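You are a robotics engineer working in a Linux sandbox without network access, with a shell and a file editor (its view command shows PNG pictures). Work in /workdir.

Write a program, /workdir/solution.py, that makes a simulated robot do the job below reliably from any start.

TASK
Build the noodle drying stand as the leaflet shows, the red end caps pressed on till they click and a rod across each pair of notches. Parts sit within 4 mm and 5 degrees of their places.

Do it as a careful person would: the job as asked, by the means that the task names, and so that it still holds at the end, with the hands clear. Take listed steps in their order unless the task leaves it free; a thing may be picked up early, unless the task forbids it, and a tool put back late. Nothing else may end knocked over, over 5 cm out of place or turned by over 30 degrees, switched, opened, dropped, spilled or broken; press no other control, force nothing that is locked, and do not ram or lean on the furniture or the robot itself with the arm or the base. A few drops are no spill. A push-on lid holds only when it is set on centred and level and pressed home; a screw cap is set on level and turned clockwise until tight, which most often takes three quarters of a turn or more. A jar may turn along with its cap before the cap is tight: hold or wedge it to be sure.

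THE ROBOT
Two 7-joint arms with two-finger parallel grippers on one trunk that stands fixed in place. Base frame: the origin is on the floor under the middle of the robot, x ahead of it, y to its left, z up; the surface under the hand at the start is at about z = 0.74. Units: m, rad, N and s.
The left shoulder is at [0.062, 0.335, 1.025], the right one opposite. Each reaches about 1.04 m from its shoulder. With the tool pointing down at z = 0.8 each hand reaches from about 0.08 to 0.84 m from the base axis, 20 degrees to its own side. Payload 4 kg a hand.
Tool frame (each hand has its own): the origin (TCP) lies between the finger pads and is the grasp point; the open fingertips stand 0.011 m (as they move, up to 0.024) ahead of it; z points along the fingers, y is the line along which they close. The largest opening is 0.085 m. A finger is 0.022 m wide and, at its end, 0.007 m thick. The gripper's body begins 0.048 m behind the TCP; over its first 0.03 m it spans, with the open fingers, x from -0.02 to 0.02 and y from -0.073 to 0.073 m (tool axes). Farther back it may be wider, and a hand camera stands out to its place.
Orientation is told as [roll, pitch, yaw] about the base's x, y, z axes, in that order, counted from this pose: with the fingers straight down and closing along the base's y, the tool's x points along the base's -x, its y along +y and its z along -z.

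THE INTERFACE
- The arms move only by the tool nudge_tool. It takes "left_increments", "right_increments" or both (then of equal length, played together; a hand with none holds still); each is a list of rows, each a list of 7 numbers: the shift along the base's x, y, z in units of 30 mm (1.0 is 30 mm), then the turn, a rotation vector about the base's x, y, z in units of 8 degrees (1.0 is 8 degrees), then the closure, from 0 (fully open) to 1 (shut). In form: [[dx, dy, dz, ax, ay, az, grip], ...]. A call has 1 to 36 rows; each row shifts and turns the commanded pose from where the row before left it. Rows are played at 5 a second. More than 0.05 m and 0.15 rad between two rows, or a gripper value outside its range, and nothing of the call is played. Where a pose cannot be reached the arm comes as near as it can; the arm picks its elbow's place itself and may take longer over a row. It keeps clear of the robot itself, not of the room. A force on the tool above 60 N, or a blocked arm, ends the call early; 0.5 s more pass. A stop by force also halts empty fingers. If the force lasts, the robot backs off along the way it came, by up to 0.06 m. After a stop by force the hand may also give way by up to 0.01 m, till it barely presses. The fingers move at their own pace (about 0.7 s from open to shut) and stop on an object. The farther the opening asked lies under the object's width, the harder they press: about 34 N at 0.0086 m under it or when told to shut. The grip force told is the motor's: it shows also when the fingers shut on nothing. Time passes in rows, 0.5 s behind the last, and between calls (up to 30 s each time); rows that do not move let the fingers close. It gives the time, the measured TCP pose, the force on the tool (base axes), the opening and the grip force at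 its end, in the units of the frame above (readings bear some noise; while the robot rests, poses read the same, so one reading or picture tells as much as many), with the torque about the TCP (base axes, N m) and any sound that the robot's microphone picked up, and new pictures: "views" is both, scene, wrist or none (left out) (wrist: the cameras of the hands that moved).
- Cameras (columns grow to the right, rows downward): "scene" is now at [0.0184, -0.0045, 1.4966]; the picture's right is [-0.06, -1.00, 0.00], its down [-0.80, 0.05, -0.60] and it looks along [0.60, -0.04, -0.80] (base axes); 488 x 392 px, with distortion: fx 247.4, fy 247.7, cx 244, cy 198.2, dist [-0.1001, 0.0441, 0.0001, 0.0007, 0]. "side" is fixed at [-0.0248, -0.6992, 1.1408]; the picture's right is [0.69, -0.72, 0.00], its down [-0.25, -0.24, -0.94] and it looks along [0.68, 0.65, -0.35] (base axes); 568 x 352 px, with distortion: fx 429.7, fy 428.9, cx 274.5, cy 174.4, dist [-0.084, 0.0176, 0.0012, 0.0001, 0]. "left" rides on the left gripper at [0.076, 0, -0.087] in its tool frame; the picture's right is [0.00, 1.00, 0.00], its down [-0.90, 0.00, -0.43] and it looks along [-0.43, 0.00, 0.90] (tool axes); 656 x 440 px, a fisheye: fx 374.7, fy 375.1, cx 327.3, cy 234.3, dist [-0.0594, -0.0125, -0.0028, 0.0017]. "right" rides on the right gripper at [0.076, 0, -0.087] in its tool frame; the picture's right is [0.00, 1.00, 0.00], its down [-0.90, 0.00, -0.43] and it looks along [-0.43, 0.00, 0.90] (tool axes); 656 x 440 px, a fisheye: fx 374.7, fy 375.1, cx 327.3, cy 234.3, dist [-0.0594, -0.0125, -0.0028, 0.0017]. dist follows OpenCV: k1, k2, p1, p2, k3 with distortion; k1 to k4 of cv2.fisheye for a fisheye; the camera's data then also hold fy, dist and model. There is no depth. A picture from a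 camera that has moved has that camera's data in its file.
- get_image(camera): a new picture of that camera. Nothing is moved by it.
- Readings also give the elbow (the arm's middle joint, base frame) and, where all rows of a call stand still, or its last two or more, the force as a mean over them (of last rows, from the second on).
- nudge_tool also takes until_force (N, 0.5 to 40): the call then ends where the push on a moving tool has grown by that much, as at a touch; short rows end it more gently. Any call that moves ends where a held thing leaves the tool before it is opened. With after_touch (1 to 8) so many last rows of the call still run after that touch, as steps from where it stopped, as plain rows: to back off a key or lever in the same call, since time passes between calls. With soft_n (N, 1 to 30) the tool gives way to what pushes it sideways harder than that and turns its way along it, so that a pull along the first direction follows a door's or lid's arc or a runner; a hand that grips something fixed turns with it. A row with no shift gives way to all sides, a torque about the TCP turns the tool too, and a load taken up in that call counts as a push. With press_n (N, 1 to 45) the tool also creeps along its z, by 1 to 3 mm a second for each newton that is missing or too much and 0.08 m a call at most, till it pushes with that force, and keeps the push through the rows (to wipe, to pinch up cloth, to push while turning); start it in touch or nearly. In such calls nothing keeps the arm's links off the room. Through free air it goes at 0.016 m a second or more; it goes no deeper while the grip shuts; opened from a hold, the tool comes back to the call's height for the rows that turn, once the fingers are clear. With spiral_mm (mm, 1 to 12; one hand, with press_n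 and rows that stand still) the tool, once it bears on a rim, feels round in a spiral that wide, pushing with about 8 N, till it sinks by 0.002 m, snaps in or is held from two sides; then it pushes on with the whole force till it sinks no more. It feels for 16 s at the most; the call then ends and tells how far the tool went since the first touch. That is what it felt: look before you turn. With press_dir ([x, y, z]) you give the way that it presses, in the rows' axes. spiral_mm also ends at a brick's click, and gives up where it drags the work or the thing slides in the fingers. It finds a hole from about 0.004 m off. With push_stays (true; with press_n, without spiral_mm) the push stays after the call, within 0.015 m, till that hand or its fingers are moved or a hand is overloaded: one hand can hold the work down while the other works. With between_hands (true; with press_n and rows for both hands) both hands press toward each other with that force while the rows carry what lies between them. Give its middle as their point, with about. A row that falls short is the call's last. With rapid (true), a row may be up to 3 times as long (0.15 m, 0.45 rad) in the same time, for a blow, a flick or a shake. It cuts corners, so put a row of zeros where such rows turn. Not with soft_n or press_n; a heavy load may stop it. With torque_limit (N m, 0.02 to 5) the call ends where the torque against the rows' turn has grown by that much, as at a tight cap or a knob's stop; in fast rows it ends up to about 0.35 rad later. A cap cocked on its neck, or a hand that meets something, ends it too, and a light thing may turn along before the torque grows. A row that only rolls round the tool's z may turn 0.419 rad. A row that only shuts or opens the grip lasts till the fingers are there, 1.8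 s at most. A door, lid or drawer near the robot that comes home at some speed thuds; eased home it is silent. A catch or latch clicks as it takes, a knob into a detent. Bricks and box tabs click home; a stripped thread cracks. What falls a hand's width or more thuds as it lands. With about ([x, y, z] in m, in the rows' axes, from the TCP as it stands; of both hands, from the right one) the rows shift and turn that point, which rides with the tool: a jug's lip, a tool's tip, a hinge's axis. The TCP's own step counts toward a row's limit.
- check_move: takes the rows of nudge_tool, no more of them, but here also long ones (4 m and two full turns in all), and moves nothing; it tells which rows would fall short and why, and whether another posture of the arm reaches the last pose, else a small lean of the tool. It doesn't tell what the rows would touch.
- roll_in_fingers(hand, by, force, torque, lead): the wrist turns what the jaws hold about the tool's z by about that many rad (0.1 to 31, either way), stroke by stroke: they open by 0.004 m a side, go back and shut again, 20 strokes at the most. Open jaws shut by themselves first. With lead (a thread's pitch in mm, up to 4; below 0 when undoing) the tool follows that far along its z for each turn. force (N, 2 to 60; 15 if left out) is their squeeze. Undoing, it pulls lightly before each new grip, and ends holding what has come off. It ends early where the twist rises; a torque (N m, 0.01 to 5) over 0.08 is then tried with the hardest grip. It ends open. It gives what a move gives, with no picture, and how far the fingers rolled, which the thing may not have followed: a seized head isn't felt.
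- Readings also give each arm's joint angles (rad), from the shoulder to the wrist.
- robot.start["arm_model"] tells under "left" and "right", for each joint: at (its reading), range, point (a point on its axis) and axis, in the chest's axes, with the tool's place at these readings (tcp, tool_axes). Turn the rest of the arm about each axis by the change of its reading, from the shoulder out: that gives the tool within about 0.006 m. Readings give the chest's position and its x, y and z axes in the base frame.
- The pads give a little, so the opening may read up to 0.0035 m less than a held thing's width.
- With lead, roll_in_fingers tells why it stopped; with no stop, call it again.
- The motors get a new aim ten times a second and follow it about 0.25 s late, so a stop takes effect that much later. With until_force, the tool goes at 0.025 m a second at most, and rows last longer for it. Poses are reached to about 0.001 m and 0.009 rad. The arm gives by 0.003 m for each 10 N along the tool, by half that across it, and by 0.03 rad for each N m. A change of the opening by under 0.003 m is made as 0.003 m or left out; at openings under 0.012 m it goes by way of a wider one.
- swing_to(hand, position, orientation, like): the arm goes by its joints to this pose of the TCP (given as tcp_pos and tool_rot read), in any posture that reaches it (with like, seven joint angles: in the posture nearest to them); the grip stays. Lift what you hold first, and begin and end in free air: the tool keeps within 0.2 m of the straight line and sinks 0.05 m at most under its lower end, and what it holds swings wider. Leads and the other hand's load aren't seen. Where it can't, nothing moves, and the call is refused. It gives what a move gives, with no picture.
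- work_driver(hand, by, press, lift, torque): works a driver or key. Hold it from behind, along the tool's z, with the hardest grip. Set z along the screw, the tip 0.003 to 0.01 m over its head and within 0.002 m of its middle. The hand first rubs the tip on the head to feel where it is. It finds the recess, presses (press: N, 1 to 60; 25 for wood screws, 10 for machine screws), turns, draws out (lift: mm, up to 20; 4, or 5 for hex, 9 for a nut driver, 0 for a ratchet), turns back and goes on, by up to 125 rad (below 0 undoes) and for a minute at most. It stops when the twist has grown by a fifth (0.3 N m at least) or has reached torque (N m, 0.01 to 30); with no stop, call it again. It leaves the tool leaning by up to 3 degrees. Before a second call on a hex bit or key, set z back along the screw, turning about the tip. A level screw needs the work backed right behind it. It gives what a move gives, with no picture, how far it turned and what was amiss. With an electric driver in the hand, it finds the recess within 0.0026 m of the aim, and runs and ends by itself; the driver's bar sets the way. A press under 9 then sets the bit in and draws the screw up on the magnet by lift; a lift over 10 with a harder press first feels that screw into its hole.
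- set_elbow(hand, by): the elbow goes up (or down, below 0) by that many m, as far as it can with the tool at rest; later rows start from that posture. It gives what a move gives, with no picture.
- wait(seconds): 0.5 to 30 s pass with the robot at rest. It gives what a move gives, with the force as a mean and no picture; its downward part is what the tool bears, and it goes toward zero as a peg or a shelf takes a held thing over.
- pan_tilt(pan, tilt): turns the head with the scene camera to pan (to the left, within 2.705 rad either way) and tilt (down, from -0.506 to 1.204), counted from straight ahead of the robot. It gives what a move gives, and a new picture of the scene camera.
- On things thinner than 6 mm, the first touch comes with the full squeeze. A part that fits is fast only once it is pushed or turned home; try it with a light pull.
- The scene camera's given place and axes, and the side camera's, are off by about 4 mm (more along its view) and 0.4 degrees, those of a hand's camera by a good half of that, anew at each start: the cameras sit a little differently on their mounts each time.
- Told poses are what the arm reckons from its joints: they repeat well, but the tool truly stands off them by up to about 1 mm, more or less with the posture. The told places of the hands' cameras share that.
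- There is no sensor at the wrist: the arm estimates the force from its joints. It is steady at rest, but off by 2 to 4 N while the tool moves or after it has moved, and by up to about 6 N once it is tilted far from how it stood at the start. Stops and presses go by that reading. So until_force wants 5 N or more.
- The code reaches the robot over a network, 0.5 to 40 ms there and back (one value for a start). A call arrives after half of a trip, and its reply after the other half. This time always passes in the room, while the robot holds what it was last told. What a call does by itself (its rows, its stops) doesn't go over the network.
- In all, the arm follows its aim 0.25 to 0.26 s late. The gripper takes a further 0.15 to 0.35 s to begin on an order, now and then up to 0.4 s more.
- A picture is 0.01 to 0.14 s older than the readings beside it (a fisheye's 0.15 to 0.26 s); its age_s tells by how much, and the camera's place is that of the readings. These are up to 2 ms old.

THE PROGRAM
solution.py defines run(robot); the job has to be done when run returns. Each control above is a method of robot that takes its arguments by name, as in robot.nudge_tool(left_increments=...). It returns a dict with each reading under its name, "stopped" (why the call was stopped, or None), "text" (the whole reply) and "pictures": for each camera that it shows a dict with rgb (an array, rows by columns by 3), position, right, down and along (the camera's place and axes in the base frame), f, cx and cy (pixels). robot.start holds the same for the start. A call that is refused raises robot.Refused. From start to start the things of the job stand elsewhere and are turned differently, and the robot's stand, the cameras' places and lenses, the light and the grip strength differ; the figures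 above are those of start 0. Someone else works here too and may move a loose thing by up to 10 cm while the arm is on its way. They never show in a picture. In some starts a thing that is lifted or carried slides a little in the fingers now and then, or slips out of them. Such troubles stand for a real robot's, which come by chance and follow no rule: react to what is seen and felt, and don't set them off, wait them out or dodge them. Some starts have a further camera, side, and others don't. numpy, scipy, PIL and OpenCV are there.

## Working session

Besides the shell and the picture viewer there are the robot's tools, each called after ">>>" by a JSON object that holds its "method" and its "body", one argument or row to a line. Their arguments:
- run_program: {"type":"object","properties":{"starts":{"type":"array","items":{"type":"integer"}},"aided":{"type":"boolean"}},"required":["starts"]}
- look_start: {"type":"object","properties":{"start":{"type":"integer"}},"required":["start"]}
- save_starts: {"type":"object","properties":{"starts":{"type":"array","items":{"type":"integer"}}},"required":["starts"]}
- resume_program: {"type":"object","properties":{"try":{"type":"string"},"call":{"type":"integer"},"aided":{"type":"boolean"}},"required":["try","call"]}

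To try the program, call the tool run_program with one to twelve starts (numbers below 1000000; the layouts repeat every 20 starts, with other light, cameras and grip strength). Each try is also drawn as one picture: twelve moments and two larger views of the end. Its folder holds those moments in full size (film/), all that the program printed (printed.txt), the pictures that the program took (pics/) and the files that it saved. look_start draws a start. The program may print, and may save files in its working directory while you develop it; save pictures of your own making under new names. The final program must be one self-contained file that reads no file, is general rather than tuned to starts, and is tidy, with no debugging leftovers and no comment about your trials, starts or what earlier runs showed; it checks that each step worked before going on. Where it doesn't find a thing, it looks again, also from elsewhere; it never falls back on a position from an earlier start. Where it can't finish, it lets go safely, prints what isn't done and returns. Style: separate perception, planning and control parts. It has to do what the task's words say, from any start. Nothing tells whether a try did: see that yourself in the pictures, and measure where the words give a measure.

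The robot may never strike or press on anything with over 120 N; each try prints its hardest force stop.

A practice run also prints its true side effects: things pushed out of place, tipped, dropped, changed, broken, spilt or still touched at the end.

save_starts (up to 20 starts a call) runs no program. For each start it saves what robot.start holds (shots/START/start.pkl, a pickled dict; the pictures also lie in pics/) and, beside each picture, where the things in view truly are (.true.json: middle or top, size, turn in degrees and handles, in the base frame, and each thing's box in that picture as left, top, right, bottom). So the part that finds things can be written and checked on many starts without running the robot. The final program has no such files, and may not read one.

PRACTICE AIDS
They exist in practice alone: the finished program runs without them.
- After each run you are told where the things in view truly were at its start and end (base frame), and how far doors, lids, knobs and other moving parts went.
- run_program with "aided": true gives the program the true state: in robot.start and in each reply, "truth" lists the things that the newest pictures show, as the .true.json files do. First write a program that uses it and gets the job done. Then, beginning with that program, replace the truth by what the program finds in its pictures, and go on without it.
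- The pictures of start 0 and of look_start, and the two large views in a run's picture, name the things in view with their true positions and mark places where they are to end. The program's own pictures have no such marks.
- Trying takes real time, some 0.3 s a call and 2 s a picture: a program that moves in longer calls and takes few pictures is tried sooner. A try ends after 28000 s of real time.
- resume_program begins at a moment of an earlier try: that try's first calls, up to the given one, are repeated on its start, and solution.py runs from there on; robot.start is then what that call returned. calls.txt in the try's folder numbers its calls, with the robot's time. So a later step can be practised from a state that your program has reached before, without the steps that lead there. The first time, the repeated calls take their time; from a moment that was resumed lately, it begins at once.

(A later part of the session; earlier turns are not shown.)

```bash
cd /workdir && cat src/3_planning.py
```

```text
# =============================================================================
# Planning: reach, clearance, grasps, releases, routes and viewpoints
# =============================================================================
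# Options are weighed by a cost without unit: 1 is a slight drawback, 5 a last resort.

OPENING = {kind: width + 0.013 for kind, width in THICKNESS.items()}       # of the fingers around a part
FLOOR_GAP = 0.0017          # between a fingertip and what the part lies on
LEAST_GAP, EASY_GAP, TRAVEL_GAP = 0.001, 0.012, 0.018
HOVER, FIRST_HOVER = 0.012, 0.06        # between a held part and its seat's mouth, for the last and the first look
STANDOFF = 0.05             # between the open hand and its grasp, for the last look
ROW_STRIDE = (0.045, 0.13)
JOINT_COMFORT = np.array([0.4, 0.3, 0.4, 0.5, 0.4, 0.25, 0.4])      # wanted distance from a joint's limit
MEETING_PLACE = np.array([0.46, 0, 1.08])       # where one hand passes a part to the other
LOWEST_VIEW, OVER_THE_STAND, HIGHEST_ROUTE = 0.975, 1.01, 1.35
DROOP = {"post": 0.0, "rail": 0.04, "cap": 0.0, "rod": 0.045}      # room left under a load, should it tip in the fingers

# How far a part sinks from its first touch to its seat.
SINKING = {"post": HOLE_DEPTH, "rail": PIN_LENGTH, "cap": PIN_LENGTH - RAIL_HEIGHT, "rod": NOTCH_DEPTH}

# Grasps: places along the part (a rod's towards the camera), and how far the fingertips reach past them.
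GRASP_PLACES = {
    "post": (0.043, 0.015, -0.015, -0.045, -0.078),
    "rail": (0.0, 0.036, -0.036, 0.072, -0.072, 0.108, -0.108),
    "cap": (0.0,),
    "rod": (0.012, 0.022, 0.032, -0.025, 0.088, -0.088, 0.06, -0.06),
}
GRASP_DEPTHS = {"post": (0.0135, 0.005), "rail": (0.006,), "cap": (0.007, 0.003), "rod": (0.008, 0.005)}
GRASP_TILTS = (0.0, 0.25, -0.25, 0.5, -0.5, 0.8, -0.8, 1.1, -1.1)
GRASP_ROLLS = (0.0, 0.25, -0.25, 0.5, -0.5)
STRADDLE = {"post": 0.008, "rail": 0.0, "cap": 0.011, "rod": 0.006}      # openings for dragging a part
SPINS = np.arange(24) * np.pi / 12


def sweep(start, goal, laps=0, stride=ROW_STRIDE):
    """The poses on the straight way to the goal, turning about the vertical by so many more laps."""
    (lean, yaw), (goal_lean, goal_yaw) = lean_and_yaw(start.R), lean_and_yaw(goal.R)
    shift, leaning, swing = goal.p - start.p, goal_lean - lean, wrap(goal_yaw - yaw) + 2 * np.pi * laps
    count = int(max(np.linalg.norm(shift) / stride[0], (np.linalg.norm(leaning) + abs(swing)) / stride[1])) + 1
    return [Pose(start.p + t * shift, tool_axes(lean + t * leaning, yaw + t * swing))
            for t in np.arange(1, count + 1) / count]


def pose_error(pose, goal):
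    return np.r_[goal.p - pose.p, turn_vector(goal.R @ pose.R.T)]


def pose_gaps(pose, goal):
    """The distance and the angle between two poses."""
    return np.linalg.norm(pose_error(pose, goal).reshape(2, 3), axis=1)


class Chain:
    """An arm's joints, to foresee how it will follow a way."""

    def __init__(self, start, hand):
        model = start["arm_model"][hand]
        chest = Pose(start["chest position"], Rotation.from_matrix(np.transpose(start["chest axes"])).as_matrix())
        self.rest, self.limits = np.array(model["at"]), np.array(model["range"])
        self.points, self.axes = chest.map(model["point"]), unit(np.array(model["axis"])) @ chest.R.T
        self.tool = chest @ Pose(model["tcp"], Rotation.from_matrix(np.transpose(model["tool_axes"])).as_matrix())

    def forward(self, joints):
        """The tool's pose and its Jacobian."""
        place, axes, points, hinges = np.zeros(3), np.eye(3), [], []
        for point, hinge, R in zip(self.points, self.axes, turn(self.axes * (joints - self.rest)[:, None])):
            points.append(place + axes @ point)
            hinges.append(axes @ hinge)
            axes = axes @ R
            place = points[-1] - axes @ point
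        tool = Pose(place, axes) @ self.tool
        return tool, np.hstack([np.cross(hinges, tool.p - points), hinges]).T

    def follow(self, joints, poses):
        """The strain of following the poses with the least motion of the joints, and the joints at the end."""
        worst = 0.0
        for pose in poses + 3 * poses[-1:]:
            tool, jacobian = self.forward(joints)
            error = pose_error(tool, pose)
            joints = joints + jacobian.T @ np.linalg.solve(jacobian @ jacobian.T + 2e-4 * np.eye(6), error)
            spare = np.minimum(joints - self.limits[:, 0], self.limits[:, 1] - joints)
            if spare[[3, 5, 6]].min() < -0.1:
                return np.inf, joints
            worst = max(worst, 3 * (np.maximum(1 - spare / JOINT_COMFORT, 0) ** 2).sum())
        return (worst if np.abs(error).max() < 0.002 and spare[[3, 5, 6]].min() > 0.03 else np.inf), joints


class Posture:
    """An arm with its tool's pose and its joint angles, as it is or as it will be."""

    def __init__(self, chain, tool, joints):
        self.chain, self.tool, self.joints = chain, tool, np.array(joints)

    def reach(self, goal):
        """The strain of going to the goal the better way round, the laps for that, and the posture there."""
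        swing = wrap(lean_and_yaw(goal.R)[1] - lean_and_yaw(self.tool.R)[1])
        best = np.inf, 0, self
        for laps in (0, -1 if swing > 0 else 1):
            detour = 0.06 * abs(swing + 2 * np.pi * laps)
            if detour < best[0]:
                strain, joints = self.chain.follow(self.joints, sweep(self.tool, goal, laps, (0.08, 0.3)))
                if strain + detour < best[0]:
                    best = strain + detour, laps, Posture(self.chain, goal, joints)
        return best


class Space:
    """What a hand and its load have to keep clear of: the table, known bodies and clutter.

    The hand may come as close to the base's top as to the table.
    """

    def __init__(self, bodies, table=-np.inf, clutter=np.zeros((0, 3))):
        self.table, self.clutter = table, cKDTree(clutter)
        self.pieces, self.bounds = [], []
        for piece in (piece for body in bodies for piece in body.pieces()):
            self.pieces.append(piece.solids())
            corners = [s.pose.p + sign * np.abs(s.pose.R) @ s.half for s in piece.solids() for sign in (1, -1)]
            low, high = np.min(corners, axis=0) - 0.03, np.max(corners, axis=0) + 0.03
            if piece.kind == "base":
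                high[2] = piece.pose.p[2] + BASE_SIZE[2] / 2 + LEAST_GAP
            self.bounds.append((low, high))

    def gaps(self, points, margins=0.0):
        """The points' least distance from each body that is near them."""
        margins = np.broadcast_to(margins, len(points))
        lowest, highest = points.min(0), points.max(0)
        gaps = [np.inf]
        for solids, (low, high) in zip(self.pieces, self.bounds):
            if (low < highest).all() and (high > lowest).all():
                near = ((points > low) & (points < high)).all(1)
                if near.any():
                    gaps.append(min((solid.distance(points[near]) - margins[near]).min() for solid in solids))
        return np.array(gaps)

    def clutter_gap(self, points):
        low = points[points[:, 2] < self.table + CLUTTER_HEIGHT + 0.03]
        return self.clutter.query(low, distance_upper_bound=0.03)[0].min(initial=np.inf)

    def crowding(self, tool, shifts, opening):
        """The cost of having the hand at this pose and at these shifts from it."""
        points, margins = hand_points(millimetres(opening))
        points = tool.map(points)
        if points[:, 2].min() < self.table + LEAST_GAP or self.gaps(points, margins).min() < LEAST_GAP:
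            return np.inf
        points = np.vstack([points] + [points + shift for shift in shifts])
        gaps = self.gaps(points, np.tile(margins, len(shifts) + 1))
        if gaps.min() < LEAST_GAP:
            return np.inf
        tightness = np.maximum(1 - np.r_[gaps, self.clutter_gap(points)] / EASY_GAP, 0)
        return (3 * tightness ** 2 + 6 * tightness ** 8).sum()

    def lets_pass(self, tool, opening, load):
        """Whether the hand and its load (a body in the tool's frame, or None) can travel through this pose."""
        points, margins = hand_points(millimetres(opening))
        points = tool.map(points)
        for droop in np.linspace(0, DROOP[load.kind], 3) if load else ():
            carried = (tool @ load.pose).map(part_points(load.kind)) - droop * UP
            points, margins = np.vstack([points, carried]), np.r_[margins, np.zeros(len(carried))]
        height = points[:, 2].min() - max(self.table, NOMINAL_TABLE + BASE_SIZE[2])
        return min(height, self.clutter_gap(points), self.gaps(points, margins).min()) > TRAVEL_GAP


def route(posture, goal, space, opening, load):
    """The way to the goal: up to the lowest height at which it is free, across, and down."""
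    start, laps = posture.tool, posture.reach(goal)[1]
    for rise in np.arange(0, HIGHEST_ROUTE - min(start.p[2], goal.p[2]), 0.015):
        height = min(start.p[2], goal.p[2]) + rise
        first, last = (pose.shifted(max(height - pose.p[2], 0) * UP) for pose in (start, goal))
        across = sweep(first, last, laps)
        if all(space.lets_pass(pose, opening, load) for pose in [last, first] + across[:-1]):
            break
    else:
        return None
    pause = [first] if height > start.p[2] else []
    return sweep(start, first) + pause + across + (sweep(last, last) + sweep(last, goal)) * int(height > goal.p[2])


class Stop:
    """A pose for the tool, the shift by which it backs out of there, and what choosing it costs."""

    def __init__(self, tool, cost=0.0, way_out=None):
        self.tool = tool
        self.way_out = STANDOFF * along_pads(tool.R[:, 1]) if way_out is None else way_out
        self.cost = cost + 2 * np.arccos(np.clip(-tool.axis[2], -1, 1)) ** 2

    @property
    def entry(self):
        return self.tool.shifted(self.way_out)

    @property
    def overhead(self):
        """The entry, raised to where a load passes over the stand."""
        return self.entry.shifted(max(OVER_THE_STAND - self.entry.p[2], 0) * UP)

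    def shifts(self):
        """Shifts from the stop along the way out, and on upward."""
        count = int(np.ceil(np.linalg.norm(self.way_out) / 0.026))
        out = np.outer(np.arange(1, count + 1) / count, self.way_out)
        return np.vstack([out, self.way_out + np.outer((0.04, 0.09, 0.15), UP)])


def along_pads(closing):
    """The steepest direction in the plane of the pads."""
    return unit(UP - closing * closing[2])


def easiest(posture, stops, space, opening, bound=np.inf, onward=None):
    """The cost of the stop that is cheapest with crowding and strain, and that stop (None: none under bound).

    onward(stop, posture there, bound) tells the cost of what has to follow.
    """
    best = None
    for stop in sorted(stops, key=lambda stop: stop.cost):
        cost = stop.cost
        if cost >= bound:
            break
        cost += space.crowding(stop.tool, stop.shifts(), opening)
        if cost >= bound:
            continue
        strain, _, there = posture.reach(stop.tool)
        cost += strain
        if cost < bound:
            cost += 0.5 * there.reach(stop.overhead)[0] + (onward(stop, there, bound - cost) if onward else 0)
        if cost < bound:
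            bound, best = cost, stop
    return (bound if best else np.inf), best


def round_closing_lines(part):
    axis = part.pose.axis
    if is_upright(part):
        return [unit(np.cross(axis, heading(spin))) for spin in SPINS[::2]]
    return [turn(roll * axis) @ unit(np.cross(axis, s * UP)) for s in (1, -1) for roll in GRASP_ROLLS]


def closing_lines(part):
    """The directions along which the fingers may close on a part."""
    if part.kind == "rail":
        return [s * line for line in part.pose.R.T[:2] if abs(line[2]) < 0.75 for s in (1, -1)]
    return round_closing_lines(part)


def grasp_axes(closing, tilt):
    """The tool's axes with the fingers as steep as they can be on that line, then tilted about it."""
    ahead = turn(tilt * closing) @ -along_pads(closing)
    return np.column_stack([np.cross(closing, ahead), closing, ahead])


def fingertips(opening, reach):
    """The corners of the fingertips in the tool's frame."""
    return np.array([(x, s * y, reach) for x in both(FINGER_WIDTH) for s in (1, -1)
                     for y in (opening / 2, opening / 2 + 0.007)])


def grasps(part, floor):
    """Every grasp of a part that keeps the fingertips over the floor and has enough of it between the pads."""
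    kind, axis = part.kind, part.pose.axis
    tip = fingertip(THICKNESS[kind])
    tips = fingertips(OPENING[kind], tip)
    for closing, tilt in itertools.product(closing_lines(part), GRASP_TILTS):
        axes, up = grasp_axes(closing, tilt), along_pads(closing)
        ahead = axes[:, 2]
        across = np.cross(closing, axis)
        across = across if across @ ahead > 0 else -across
        for (i, place), (j, depth) in itertools.product(enumerate(GRASP_PLACES[kind]), enumerate(GRASP_DEPTHS[kind])):
            point = part.pose.p + axis * (place * np.sign(axes[:, 0] @ axis) if kind == "rod" else place)
            tool = Pose(point - (tip - depth) * ahead, axes)
            tool = tool.shifted(up * max(floor + FLOOR_GAP - tool.map(tips)[:, 2].min(), 0) / up[2])
            bite = ((tool.map(tips) - point) @ across).max()
            if bite > 0.0035:
                cost = 0.4 * (i + j + (tilt != 0)) + max(1 - bite / 0.007, 0)
                yield Stop(tool, cost)
                if abs(tilt) > 0.4:
                    yield Stop(tool, cost + 1, -0.15 * ahead)


def in_hand(part, tool):
    """The part in the tool's frame, as the closing pads leave it: in the middle and square to them."""
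    pose = tool.inverse() @ part.pose
    axis = unit(pose.axis * (1, 0, 1))
    x = np.cross(Y, axis)
    if part.kind == "rail":
        x = max((x, -x, Y, -Y), key=lambda way: way @ pose.R[:, 0])
    return Body(part.kind, Pose(pose.p * (1, 0, 1), axes_along(axis, x)))


def alike(part, present=None):
    """The poses in which a part is as good as in its own; a round one's spins count from its present pose."""
    flips = (0, np.pi) if part.kind in ("rail", "rod") else (0,)
    if part.kind == "rail":
        return [part.pose.spun(flip * X) for flip in flips]
    x = (present or part.pose).R[:, 0]
    ways = [Pose(part.pose.p, axes_along(part.pose.spun(flip * X).axis, x)) for flip in flips]
    return [way.spun(spin * UP) for way in ways for spin in SPINS]


def releases(goals, load, tool=None):
    """The stops at which the load is at one of the (cost, pose) goals; turning from the tool's pose costs."""
    stops = []
    for cost, pose in goals:
        there = pose @ load.pose.inverse()
        if there.axis[2] < 0.1 and abs(there.R[2, 1]) < 0.9:
            stops.append(Stop(there, cost + (min(3 * pose_gaps(tool, there)[1], 1) if tool else 0)))
    return stops


def first_lift(part):
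    """How far a part has to rise to be free of a hole or a pin."""
    return (0.008 + SINKING[part.kind] * (part.kind == "post" and is_upright(part) or part.pose.p[2] > 0.87)) * UP


def plan_release(posture, load, goals, space, bound=np.inf, staying=False):
    """The cost and the stop of the easiest way to hold the load at one of the goals."""
    stops = releases(goals, load, posture.tool if staying else None)
    return easiest(posture, stops, space, OPENING[load.kind], bound)


def plan_fetch(posture, part, space, floor, shunned, bound, carry):
    """The cost and the stop of the best grasp of a part. carry(posture, load, bound) tells the cost of the rest."""
    opening, itself = OPENING[part.kind], Space([part])
    points = part.pose.map(part_points(part.kind)) + first_lift(part)

    def onward(stop, there, bound):
        hand, margins = hand_points(millimetres(opening))
        way = [*np.outer(np.linspace(0, 1, 8), stop.way_out), *stop.way_out + np.outer(np.arange(10), 0.018 * UP)]
        if (itself.gaps(stop.tool.map(hand), margins).min() < 0.002
                or space.gaps(np.vstack([points + shift for shift in way])).min() < -0.0025):
            return np.inf
        return carry(there, in_hand(part, stop.tool), bound)

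    stops = list(grasps(part, floor))
    for stop in stops:
        stop.cost += 2 * sum((pose_gaps(stop.tool, pose) < (0.02, 0.2)).all() for pose in shunned)
    return easiest(posture, stops, space, opening, bound, onward)


class Handover:
    """Ways to pass a part of a kind to a hand (taker: its posture) that is to bring it to one of the goals."""

    def __init__(self, kind, taker, goals, space):
        self.taker, self.space, self.opening = taker, space, OPENING[kind]
        self.grasps = []            # (cost, the taker's pose in the part's frame)
        part = Body(kind, SEATS[kind][0])
        for stop in grasps(part, -np.inf):
            if stop.cost < 1.5 and abs(stop.tool.R[:, 1] @ part.pose.R[:, 1]) > 0.999:
                cost = stop.cost + plan_release(taker, in_hand(part, stop.tool), goals, space, 4)[0]
                spins = () if cost == np.inf else (0,) if kind == "rail" else SPINS[::3]
                self.grasps += [(cost, part.pose.spun(spin * UP).inverse() @ stop.tool) for spin in spins]
        self.grasps.sort(key=lambda grasp: grasp[0])

    def options(self, load):
        """(cost, pose in the giver's frame) of the first few grasps that the giver's hold leaves room for."""
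        held = Space([Body("hand", Pose()), load])
        tools = ((cost, load.pose @ grasp) for cost, grasp in self.grasps)
        costed = ((cost + held.crowding(tool, np.outer((-0.03, -0.06), tool.axis), self.opening), tool)
                  for cost, tool in tools if tool.axis[2] < 0.6)
        return list(itertools.islice((option for option in costed if option[0] < np.inf), 12))

    def cost(self, load):
        return min((cost for cost, _ in self.options(load)), default=np.inf)

    def plan(self, giver, side, load):
        """The stop at which the giver, on that side, holds its load out, and the stop at which it is taken."""
        answers = {}
        for (cost, grasp), forward, dip, roll in itertools.product(
                self.options(load), (0, 0.4, 0.8), (0, 0.4, 0.8), SPINS[::2]):
            ahead = np.cos(dip) * heading(side * (forward - np.pi / 2)) - np.sin(dip) * UP
            axes = axes_along(ahead) @ turn(roll * UP)
            tool = Pose(MEETING_PLACE - axes @ load.pose.p, axes)
            take = tool @ grasp
            if (take.axis * (1, side, -1) > (-0.4, -0.1, -0.1)).all():
                answer = Stop(take, cost, -2 * STANDOFF * take.axis)
                answers[Stop(tool, answer.cost, -1.5 * STANDOFF * ahead)] = answer

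        def onward(offer, *_):
            answer, held = answers[offer], Space([Body("hand", offer.tool), load.at(offer.tool @ load.pose)])
            if not self.space.lets_pass(offer.tool, self.opening, load):
                return np.inf
            return (self.taker.reach(answer.tool)[0] + self.space.crowding(answer.tool, answer.shifts(), self.opening)
                    + held.crowding(answer.entry, np.outer((0.03, 0.07, 0.12), UP), self.opening))

        offer = easiest(giver, answers, self.space, self.opening, np.inf, onward)[1]
        return offer, answers.get(offer)


def resting_places(part, space, area):
    """(cost, pose) of free places in the area near a part, at which it can be laid down to be grasped anew.

    A cap had best stand. A lying cap or post is grasped best with its top towards the nearer arm.
    """
    def free(points, gap):
        inside = (area.find_simplex(points[:, :2]) >= 0).all()
        return inside and min(space.gaps(points).min(), space.clutter_gap(points)) > gap

    kind = part.kind
    grid = Plan(part.pose.p, 0.5, 0.025).points(space.table + THICKNESS[kind] / 2).reshape(-1, 3)
    spots = [spot for spot in grid[np.argsort(np.linalg.norm(grid - part.pose.p, axis=1))] if free(spot[None], 0.029)]
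    standing, lying = {"cap": (0, 5), "post": (6, 2)}.get(kind, (np.inf, 0))
    ways = [(standing, axes_along(UP, heading(spin))) for spin in SPINS[::3] if standing < np.inf]
    for spin, roll in itertools.product(SPINS[::3], (0,) if kind == "rail" else (0, np.pi)):
        facing = heading(spin) @ heading(np.sign(part.pose.p[1]) * 2.1)
        ways.append((lying - min(lying, 2) * facing, axes_along(heading(spin)) @ turn(roll * UP)))
    goals = []
    for cost, R in ways:
        poses = (Pose((*spot[:2], space.table - (part_points(kind) @ R[2]).min()), R) for spot in spots)
        roomy = (pose for pose in poses if free(pose.map(part_points(kind)), 0.018))
        goals += [(cost + 250 * drop, pose.shifted(drop * UP))
                  for pose in itertools.islice(roomy, 0, 13, 6) for drop in (0, 0.002, 0.004)]
    return goals


def dangling(kind):
    """The worst that a load may be: hanging from the fingers by its end."""
    return Body(kind, Pose(PINCH + LENGTH[kind] / 2 * UP))


def plan_easing(posture, load, goals, space):
    """How to lay down a load that hangs askew, by swinging it about its lower end till it is level.

    Gives the tool's poses along that arc, or none if there is no room at any of the goals.
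    """
    kind, pinch = load.kind, (fingertip(0) - 0.005) * UP
    x, _, z = max(load.pose.map(np.outer(both(LENGTH[kind]), UP)) - pinch, key=lambda end: end[2])
    outward, radius = np.copysign(1, x) * X, np.hypot(x, z)
    level = Body(kind, Pose(pinch + (radius - LENGTH[kind] / 2) * outward, axes_along(X, -UP)))

    def arc(stop, count):
        dips = np.linspace(max(np.arctan2(z, abs(x)), 0.05), 0, count)[:, None]
        return radius * ((1 - np.cos(dips)) * (stop.tool.R @ outward) + np.sin(dips) * UP)

    def onward(stop, *_):
        shifts = [shift * (1, 1, 0) + rise * UP for shift in arc(stop, 8) for rise in (0, 0.06, 0.12)]
        return space.crowding(stop.tool, shifts, OPENING[kind])

    stops = [stop for stop in releases(goals, level) if stop.tool.axis[2] < -0.99]
    _, stop = easiest(posture, stops, space, OPENING[kind], np.inf, onward)
    return [stop.tool.shifted(shift) for shift in arc(stop, 30)] if stop else []


def straddles(part):
    """Stops at which the fingertips, nearly shut, bear on top of a part."""
    tips = fingertips(STRADDLE[part.kind], fingertip(0))
    lying = not is_upright(part)
    lines = [(0, line) for line in round_closing_lines(part)] + [(2, s * part.pose.axis) for s in (1, -1) if lying]
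    stops = []
    for (cost, closing), tilt in itertools.product(lines, GRASP_TILTS):
        axes, up = grasp_axes(closing, tilt), along_pads(closing)
        heights = tips @ axes.T @ up
        bearing = axes @ tips[heights < heights.min() + 0.002].mean(0)
        for place in (0, 0.2, -0.2, 0.35, -0.35) if lying else (0,):
            top = part.pose.map(place * LENGTH[part.kind] * UP) + 0.45 * THICKNESS[part.kind] * up
            for way_out in (0.04 * up, 0.01 * up - 0.15 * axes[:, 2])[:1 + (abs(tilt) > 0.4)]:
                stops.append(Stop(Pose(top - bearing, axes), cost + 5 * abs(place), way_out))
    return stops


def ways_to_room(part, space, floor, area):
    """The level shifts after which a part is clearly easier to grasp than it is, the best first."""
    points, opening = part.pose.map(part_points(part.kind)), OPENING[part.kind]
    stops = sorted(grasps(part, floor), key=lambda stop: stop.cost)

    def awkwardness(shift, bound):
        for stop in itertools.takewhile(lambda stop: stop.cost < bound, stops):
            bound = min(bound, stop.cost + space.crowding(stop.tool.shifted(shift), stop.shifts(), opening))
        return bound

    ways, bound = [], min(awkwardness(0 * UP, 8) - 1, 3)
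    for spin, distance in itertools.product(SPINS, (0.03, 0.055, 0.08, 0.11)):
        shift = distance * heading(spin)
        swept = np.vstack([points + t * shift for t in np.linspace(0.1, 1, 10)])
        if (space.gaps(swept).min() > -0.0015 and space.clutter_gap(swept) > 0.5 * min(space.clutter_gap(points), 0.008)
                and (area.find_simplex(points[:, :2] + shift[:2]) >= 0).mean() > 0.6):
            cost = awkwardness(shift, bound)
            if cost < bound:
                ways.append((cost + 10 * distance, shift))
    return [shift for _, shift in sorted(ways, key=lambda way: way[0])]


def viewpoints(target, lean, yaw, distance):
    """Stops from which the hand's camera sees the target, near to a wanted lean and yaw."""
    aim = CAMERA_PLACE + distance * CAMERA_AIM
    stops = []
    for dx, dy, swing in itertools.product(np.linspace(-0.6, 0.6, 9), np.linspace(-0.6, 0.6, 9), (0, 0.5, -0.5)):
        axes = tool_axes(np.array([lean[0] + dx, lean[1] + dy, 0]), yaw + swing)
        tool = Pose(target - axes @ aim, axes)
        stops.append(Stop(tool.shifted(tool.axis * max(LOWEST_VIEW - tool.p[2], 0) / tool.axis[2]), 0, 0.001 * UP))
        stops[-1].cost = 5 * (dx * dx + dy * dy) + abs(swing)
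    return stops
```

```bash
cd /workdir && cat src/1_geometry.py
```

```text
"""Build the noodle drying stand: posts, rails, clicked caps, rods.

The file has five parts: geometry, perception, planning, control and the job.
Units are m, rad and N; poses are in the robot's base frame unless told otherwise.
"""
import functools
import itertools

import cv2
import numpy as np
from scipy.spatial import Delaunay, cKDTree
from scipy.spatial.transform import Rotation

# =============================================================================
# Geometry: poses, solids and the shapes of the kit and of the hand
# =============================================================================

X, Y, UP = np.eye(3)
FINGERS_DOWN = np.diag([-1.0, 1.0, -1.0])
SIDE = {"left": 1, "right": -1}
FULL_OPENING = 0.085
NOMINAL_TABLE = 0.74
RACK_TOP = NOMINAL_TABLE + 0.032    # a standing post is hidden up to here by its rack or by the base

BASE_SIZE = np.array([0.160, 0.284, 0.030])
HOLE_X, HOLE_Y, HOLE_RADIUS, HOLE_DEPTH = 0.060, 0.122, 0.0082, 0.025
POST_LENGTH, POST_RADIUS = 0.183, 0.008
PIN_LENGTH, PIN_RADIUS, PIN_TIP_RADIUS = 0.033, 0.005, 0.0025
RAIL_LENGTH, RAIL_WIDTH, RAIL_HEIGHT = 0.276, 0.022, 0.020
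NOTCHES = np.arange(-2.5, 3) * 0.036
NOTCH_WIDTH, NOTCH_DEPTH = 0.014, 0.008
CAP_LENGTH, CAP_RADIUS, CAP_ROUNDING = 0.022, 0.011, 0.005
ROD_LENGTH, ROD_RADIUS = 0.190, 0.006
LEAFLET_WIDTH, LEAFLET_HEIGHT, LEAFLET_LEAN = 0.420, 0.297, 0.436


def unit(v):
    return v / (np.linalg.norm(v, axis=-1, keepdims=True) + 1e-12)


def turn(vector):
    """The rotation matrix of a rotation vector."""
    return Rotation.from_rotvec(vector).as_matrix()


def turn_vector(matrix):
    return Rotation.from_matrix(matrix).as_rotvec()


def wrap(angle):
    return (angle + np.pi) % (2 * np.pi) - np.pi


def heading(angle):
    return np.array([np.cos(angle), np.sin(angle), 0.0])


def axes_along(z, x=UP):
    """Axes with the given z, and with x as near to the given x as it can be."""
    z = unit(np.asarray(z, float))
    y = np.cross(z, x)
    y = unit(y if np.linalg.norm(y) > 1e-6 else np.cross(z, X))
    return np.column_stack([np.cross(y, z), y, z])


def tool_axes(lean, yaw):
    """Fingers down, turned about the vertical by yaw, then leant by a level rotation vector."""
    return turn(lean) @ turn(yaw * UP) @ FINGERS_DOWN


def lean_and_yaw(axes):
    """The inverse of tool_axes."""
    hinge = np.cross(-UP, axes[:, 2])
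    lean = unit(hinge) * np.arctan2(np.linalg.norm(hinge), -axes[2, 2])
    level = turn(-lean) @ axes @ FINGERS_DOWN
    return lean, np.arctan2(level[1, 0], level[0, 0])


class Pose:
    """A place p and axes R (as columns)."""

    def __init__(self, p=(0, 0, 0), R=np.eye(3)):
        self.p, self.R = np.array(p, float), np.array(R, float)

    def __matmul__(self, other):
        return Pose(self.map(other.p), self.R @ other.R)

    @property
    def axis(self):
        return self.R[:, 2]

    def inverse(self):
        return Pose(-self.p @ self.R, self.R.T)

    def map(self, points):
        return np.asarray(points) @ self.R.T + self.p

    def unmap(self, points):
        return (np.asarray(points) - self.p) @ self.R

    def shifted(self, vector):
        return Pose(self.p + vector, self.R)

    def spun(self, vector):
        """Turned about its own axes."""
        return Pose(self.p, self.R @ turn(vector))


class Solid:
    """A box, or a cylinder along its z, given by its half sizes."""

    def __init__(self, pose, half, is_round=False):
        self.pose, self.half, self.is_round = pose, np.array(half, float), is_round

    def placed(self, pose):
        return Solid(pose @ self.pose, self.half, self.is_round)

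    def distance(self, points):
        """Signed distance from each point to the surface."""
        q = self.pose.unmap(points)
        if self.is_round:
            parts = [np.hypot(q[:, 0], q[:, 1]) - self.half[0], np.abs(q[:, 2]) - self.half[2]]
        else:
            parts = [np.abs(q[:, i]) - self.half[i] for i in range(3)]
        outside = np.sqrt(sum(np.maximum(d, 0) ** 2 for d in parts))
        return outside + np.minimum(functools.reduce(np.maximum, parts), 0)

    def hides(self, eye, points, margin=0.0):
        """Whether the solid, grown by margin, lies between the eye and each point."""
        start = self.pose.unmap(eye)
        ray = self.pose.unmap(points) - start + 1e-12
        half = self.half + margin
        low, high = (-half - start) / ray, (half - start) / ray
        enter, leave = np.minimum(low, high), np.maximum(low, high)
        if self.is_round:
            a, b = ray[:, 0] ** 2 + ray[:, 1] ** 2, ray[:, :2] @ start[:2]
            root = np.sqrt(np.maximum(b * b - a * (start[:2] @ start[:2] - half[0] ** 2), 0))
            enter[:, 0], leave[:, 0] = (-b - root) / a, (-b + root) / a
        return np.maximum(enter.max(1), 0) < np.minimum(leave.min(1), 1)

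    def skin(self, step):
        """Points on the surface, about step apart."""
        ticks = [np.linspace(-h, h, int(np.ceil(2 * h / step)) + 1) for h in self.half]
        grid = np.stack(np.meshgrid(*ticks, indexing="ij"), -1).reshape(-1, 3)
        grid = grid[(np.abs(grid) > self.half - 1e-9).any(1)]
        if self.is_round:
            radial = grid[:, :2]
            grid[:, :2] = unit(radial) * np.abs(radial).max(1, keepdims=True)
        return self.pose.map(grid)


def box(xs, ys, zs):
    bounds = np.sort([xs, ys, zs], axis=1)
    return Solid(Pose(bounds.mean(1)), np.diff(bounds)[:, 0] / 2)


def cylinder(radius, z0, z1):
    return Solid(Pose((0, 0, (z0 + z1) / 2)), (radius, radius, (z1 - z0) / 2), True)


def both(size):
    return -size / 2, size / 2


def rail_teeth():
    """The stretches along a rail that are not cut by a notch."""
    cuts = np.add.outer(NOTCHES, both(NOTCH_WIDTH)).ravel()
    return np.r_[-RAIL_LENGTH / 2, cuts, RAIL_LENGTH / 2].reshape(-1, 2)


SHOULDER = POST_LENGTH / 2 - PIN_LENGTH
NOTCH_FLOOR = RAIL_HEIGHT / 2 - NOTCH_DEPTH

# A part's z runs along its length, towards a post's pin and a cap's closed end.
# A rail's notches open towards its x. The leaflet stands on its origin and leans to its x.
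SOLIDS = {
    "base": [box(*map(both, BASE_SIZE))],
    "post": [cylinder(POST_RADIUS, -POST_LENGTH / 2, SHOULDER),
             cylinder(PIN_RADIUS, SHOULDER, POST_LENGTH / 2)],
    "rail": [box((-RAIL_HEIGHT / 2, NOTCH_FLOOR), both(RAIL_WIDTH), both(RAIL_LENGTH))]
    + [box(both(RAIL_HEIGHT), both(RAIL_WIDTH), tooth) for tooth in rail_teeth()],
    "cap": [cylinder(CAP_RADIUS, *both(CAP_LENGTH))],
    "rod": [cylinder(ROD_RADIUS, *both(ROD_LENGTH))],
    "leaflet": [box((0, 0.003), both(LEAFLET_WIDTH), (0, LEAFLET_HEIGHT))
                .placed(Pose(R=turn(LEAFLET_LEAN * Y)))],
}
THICKNESS = {"post": 2 * POST_RADIUS, "rail": RAIL_WIDTH, "cap": 2 * CAP_RADIUS, "rod": 2 * ROD_RADIUS}
LENGTH = {"post": POST_LENGTH, "rail": RAIL_LENGTH, "cap": CAP_LENGTH, "rod": ROD_LENGTH}


def seats():
    """Where each part belongs, in the base's own frame, in the leaflet's order."""
    foot = BASE_SIZE[2] / 2 - HOLE_DEPTH
    rail = foot + POST_LENGTH - PIN_LENGTH + RAIL_HEIGHT / 2
    corners = [(x, y) for y in (HOLE_Y, -HOLE_Y) for x in (HOLE_X, -HOLE_X)]
    return {
        "post": [Pose((x, y, foot + POST_LENGTH / 2)) for x, y in corners],
        "rail": [Pose((x, 0, rail), axes_along(Y)) for x in (HOLE_X, -HOLE_X)],
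        "cap": [Pose((x, y, rail + (RAIL_HEIGHT + CAP_LENGTH) / 2)) for x, y in corners],
        "rod": [Pose((0, y, rail + NOTCH_FLOOR + ROD_RADIUS), axes_along(X)) for y in NOTCHES],
    }


SEATS = seats()
ORDER = [(kind, number) for kind in SEATS for number in range(len(SEATS[kind]))]


class Body:
    """A thing of a known kind at a pose. A base also has the seats, (kind, number), that are filled."""

    def __init__(self, kind, pose, filled=()):
        self.kind, self.pose, self.filled = kind, pose, tuple(filled)

    def at(self, pose):
        return Body(self.kind, pose, self.filled)

    def without(self, seat):
        return Body(self.kind, self.pose, [other for other in self.filled if other != seat])

    def including(self, seat):
        return Body(self.kind, self.pose, self.without(seat).filled + (seat,))

    def seated(self, seat):
        """The part that belongs in a seat of this base."""
        return Body(seat[0], self.pose @ SEATS[seat[0]][seat[1]])

    def pieces(self):
        return [Body(self.kind, self.pose)] + [self.seated(seat) for seat in self.filled]

    def solids(self):
        return [solid.placed(piece.pose) for piece in self.pieces() for solid in SOLIDS[piece.kind]]

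    def distance(self, points):
        return np.min([solid.distance(points) for solid in self.solids()], axis=0)


def solids_of(bodies):
    return [solid for body in bodies for solid in body.solids()]


# The hand in its tool frame, as (solid, spacing of its test points).
HAND_BODY = [
    (box(both(0.060), both(0.084), (-0.100, -0.046)), 0.010),
    (cylinder(0.040, -0.250, -0.100), 0.016),
    (cylinder(0.050, -0.360, -0.250), 0.024),
    (box((0.030, 0.097), both(0.040), (-0.115, -0.082)), 0.010),
    (box((0.030, 0.075), both(0.094), (-0.170, -0.115)), 0.014),
    (box((-0.060, -0.030), both(0.030), (-0.118, -0.082)), 0.012),
]
FINGER_WIDTH = 0.022
PINCH = 0.016 * UP          # about where the pads hold a part
CAMERA_PLACE, CAMERA_AIM = np.array([0.076, 0, -0.087]), np.array([-0.34, 0, 0.94])


def fingertip(opening):
    """How far ahead of the TCP the fingers end."""
    return 0.024 - 0.013 * (opening / FULL_OPENING) ** 3


def finger_solids(opening_mm):
    gap, tip = opening_mm / 2000, fingertip(opening_mm / 1000)
    return [solid for s in (1, -1) for solid in (
        (box(both(FINGER_WIDTH), (s * gap, s * (gap + 0.007)), (tip - 0.006, tip)), 0.004),
        (box(both(FINGER_WIDTH), (s * gap, s * (gap + 0.013)), (tip - 0.036, tip - 0.006)), 0.005),
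        (box(both(0.040), (s * gap, s * (gap + 0.032)), (tip - 0.054, tip - 0.036)), 0.007),
        (box(both(0.040), (s * max(gap, 0.014), s * (gap + 0.040)), (-0.050, tip - 0.054)), 0.008),
        (box(both(0.040), (s * 0.040, s * max(0.068, gap + 0.032)), (-0.095, -0.050)), 0.010),
    )]


SOLIDS["hand"] = [solid for solid, _ in HAND_BODY + finger_solids(30)]


@functools.lru_cache(None)
def hand_points(opening_mm):
    """Points on the hand, and for each the margin that its spacing calls for."""
    skins = [(solid.skin(step), step) for solid, step in HAND_BODY + finger_solids(opening_mm)]
    margins = [np.full(len(skin), max(0.7 * step - 0.0035, 0)) for skin, step in skins]
    return np.vstack([skin for skin, _ in skins]), np.concatenate(margins)


@functools.lru_cache(None)
def part_points(kind):
    return np.vstack([solid.skin(0.008) for solid in SOLIDS[kind]])


def millimetres(width):
    return int(round(width * 1000))
```

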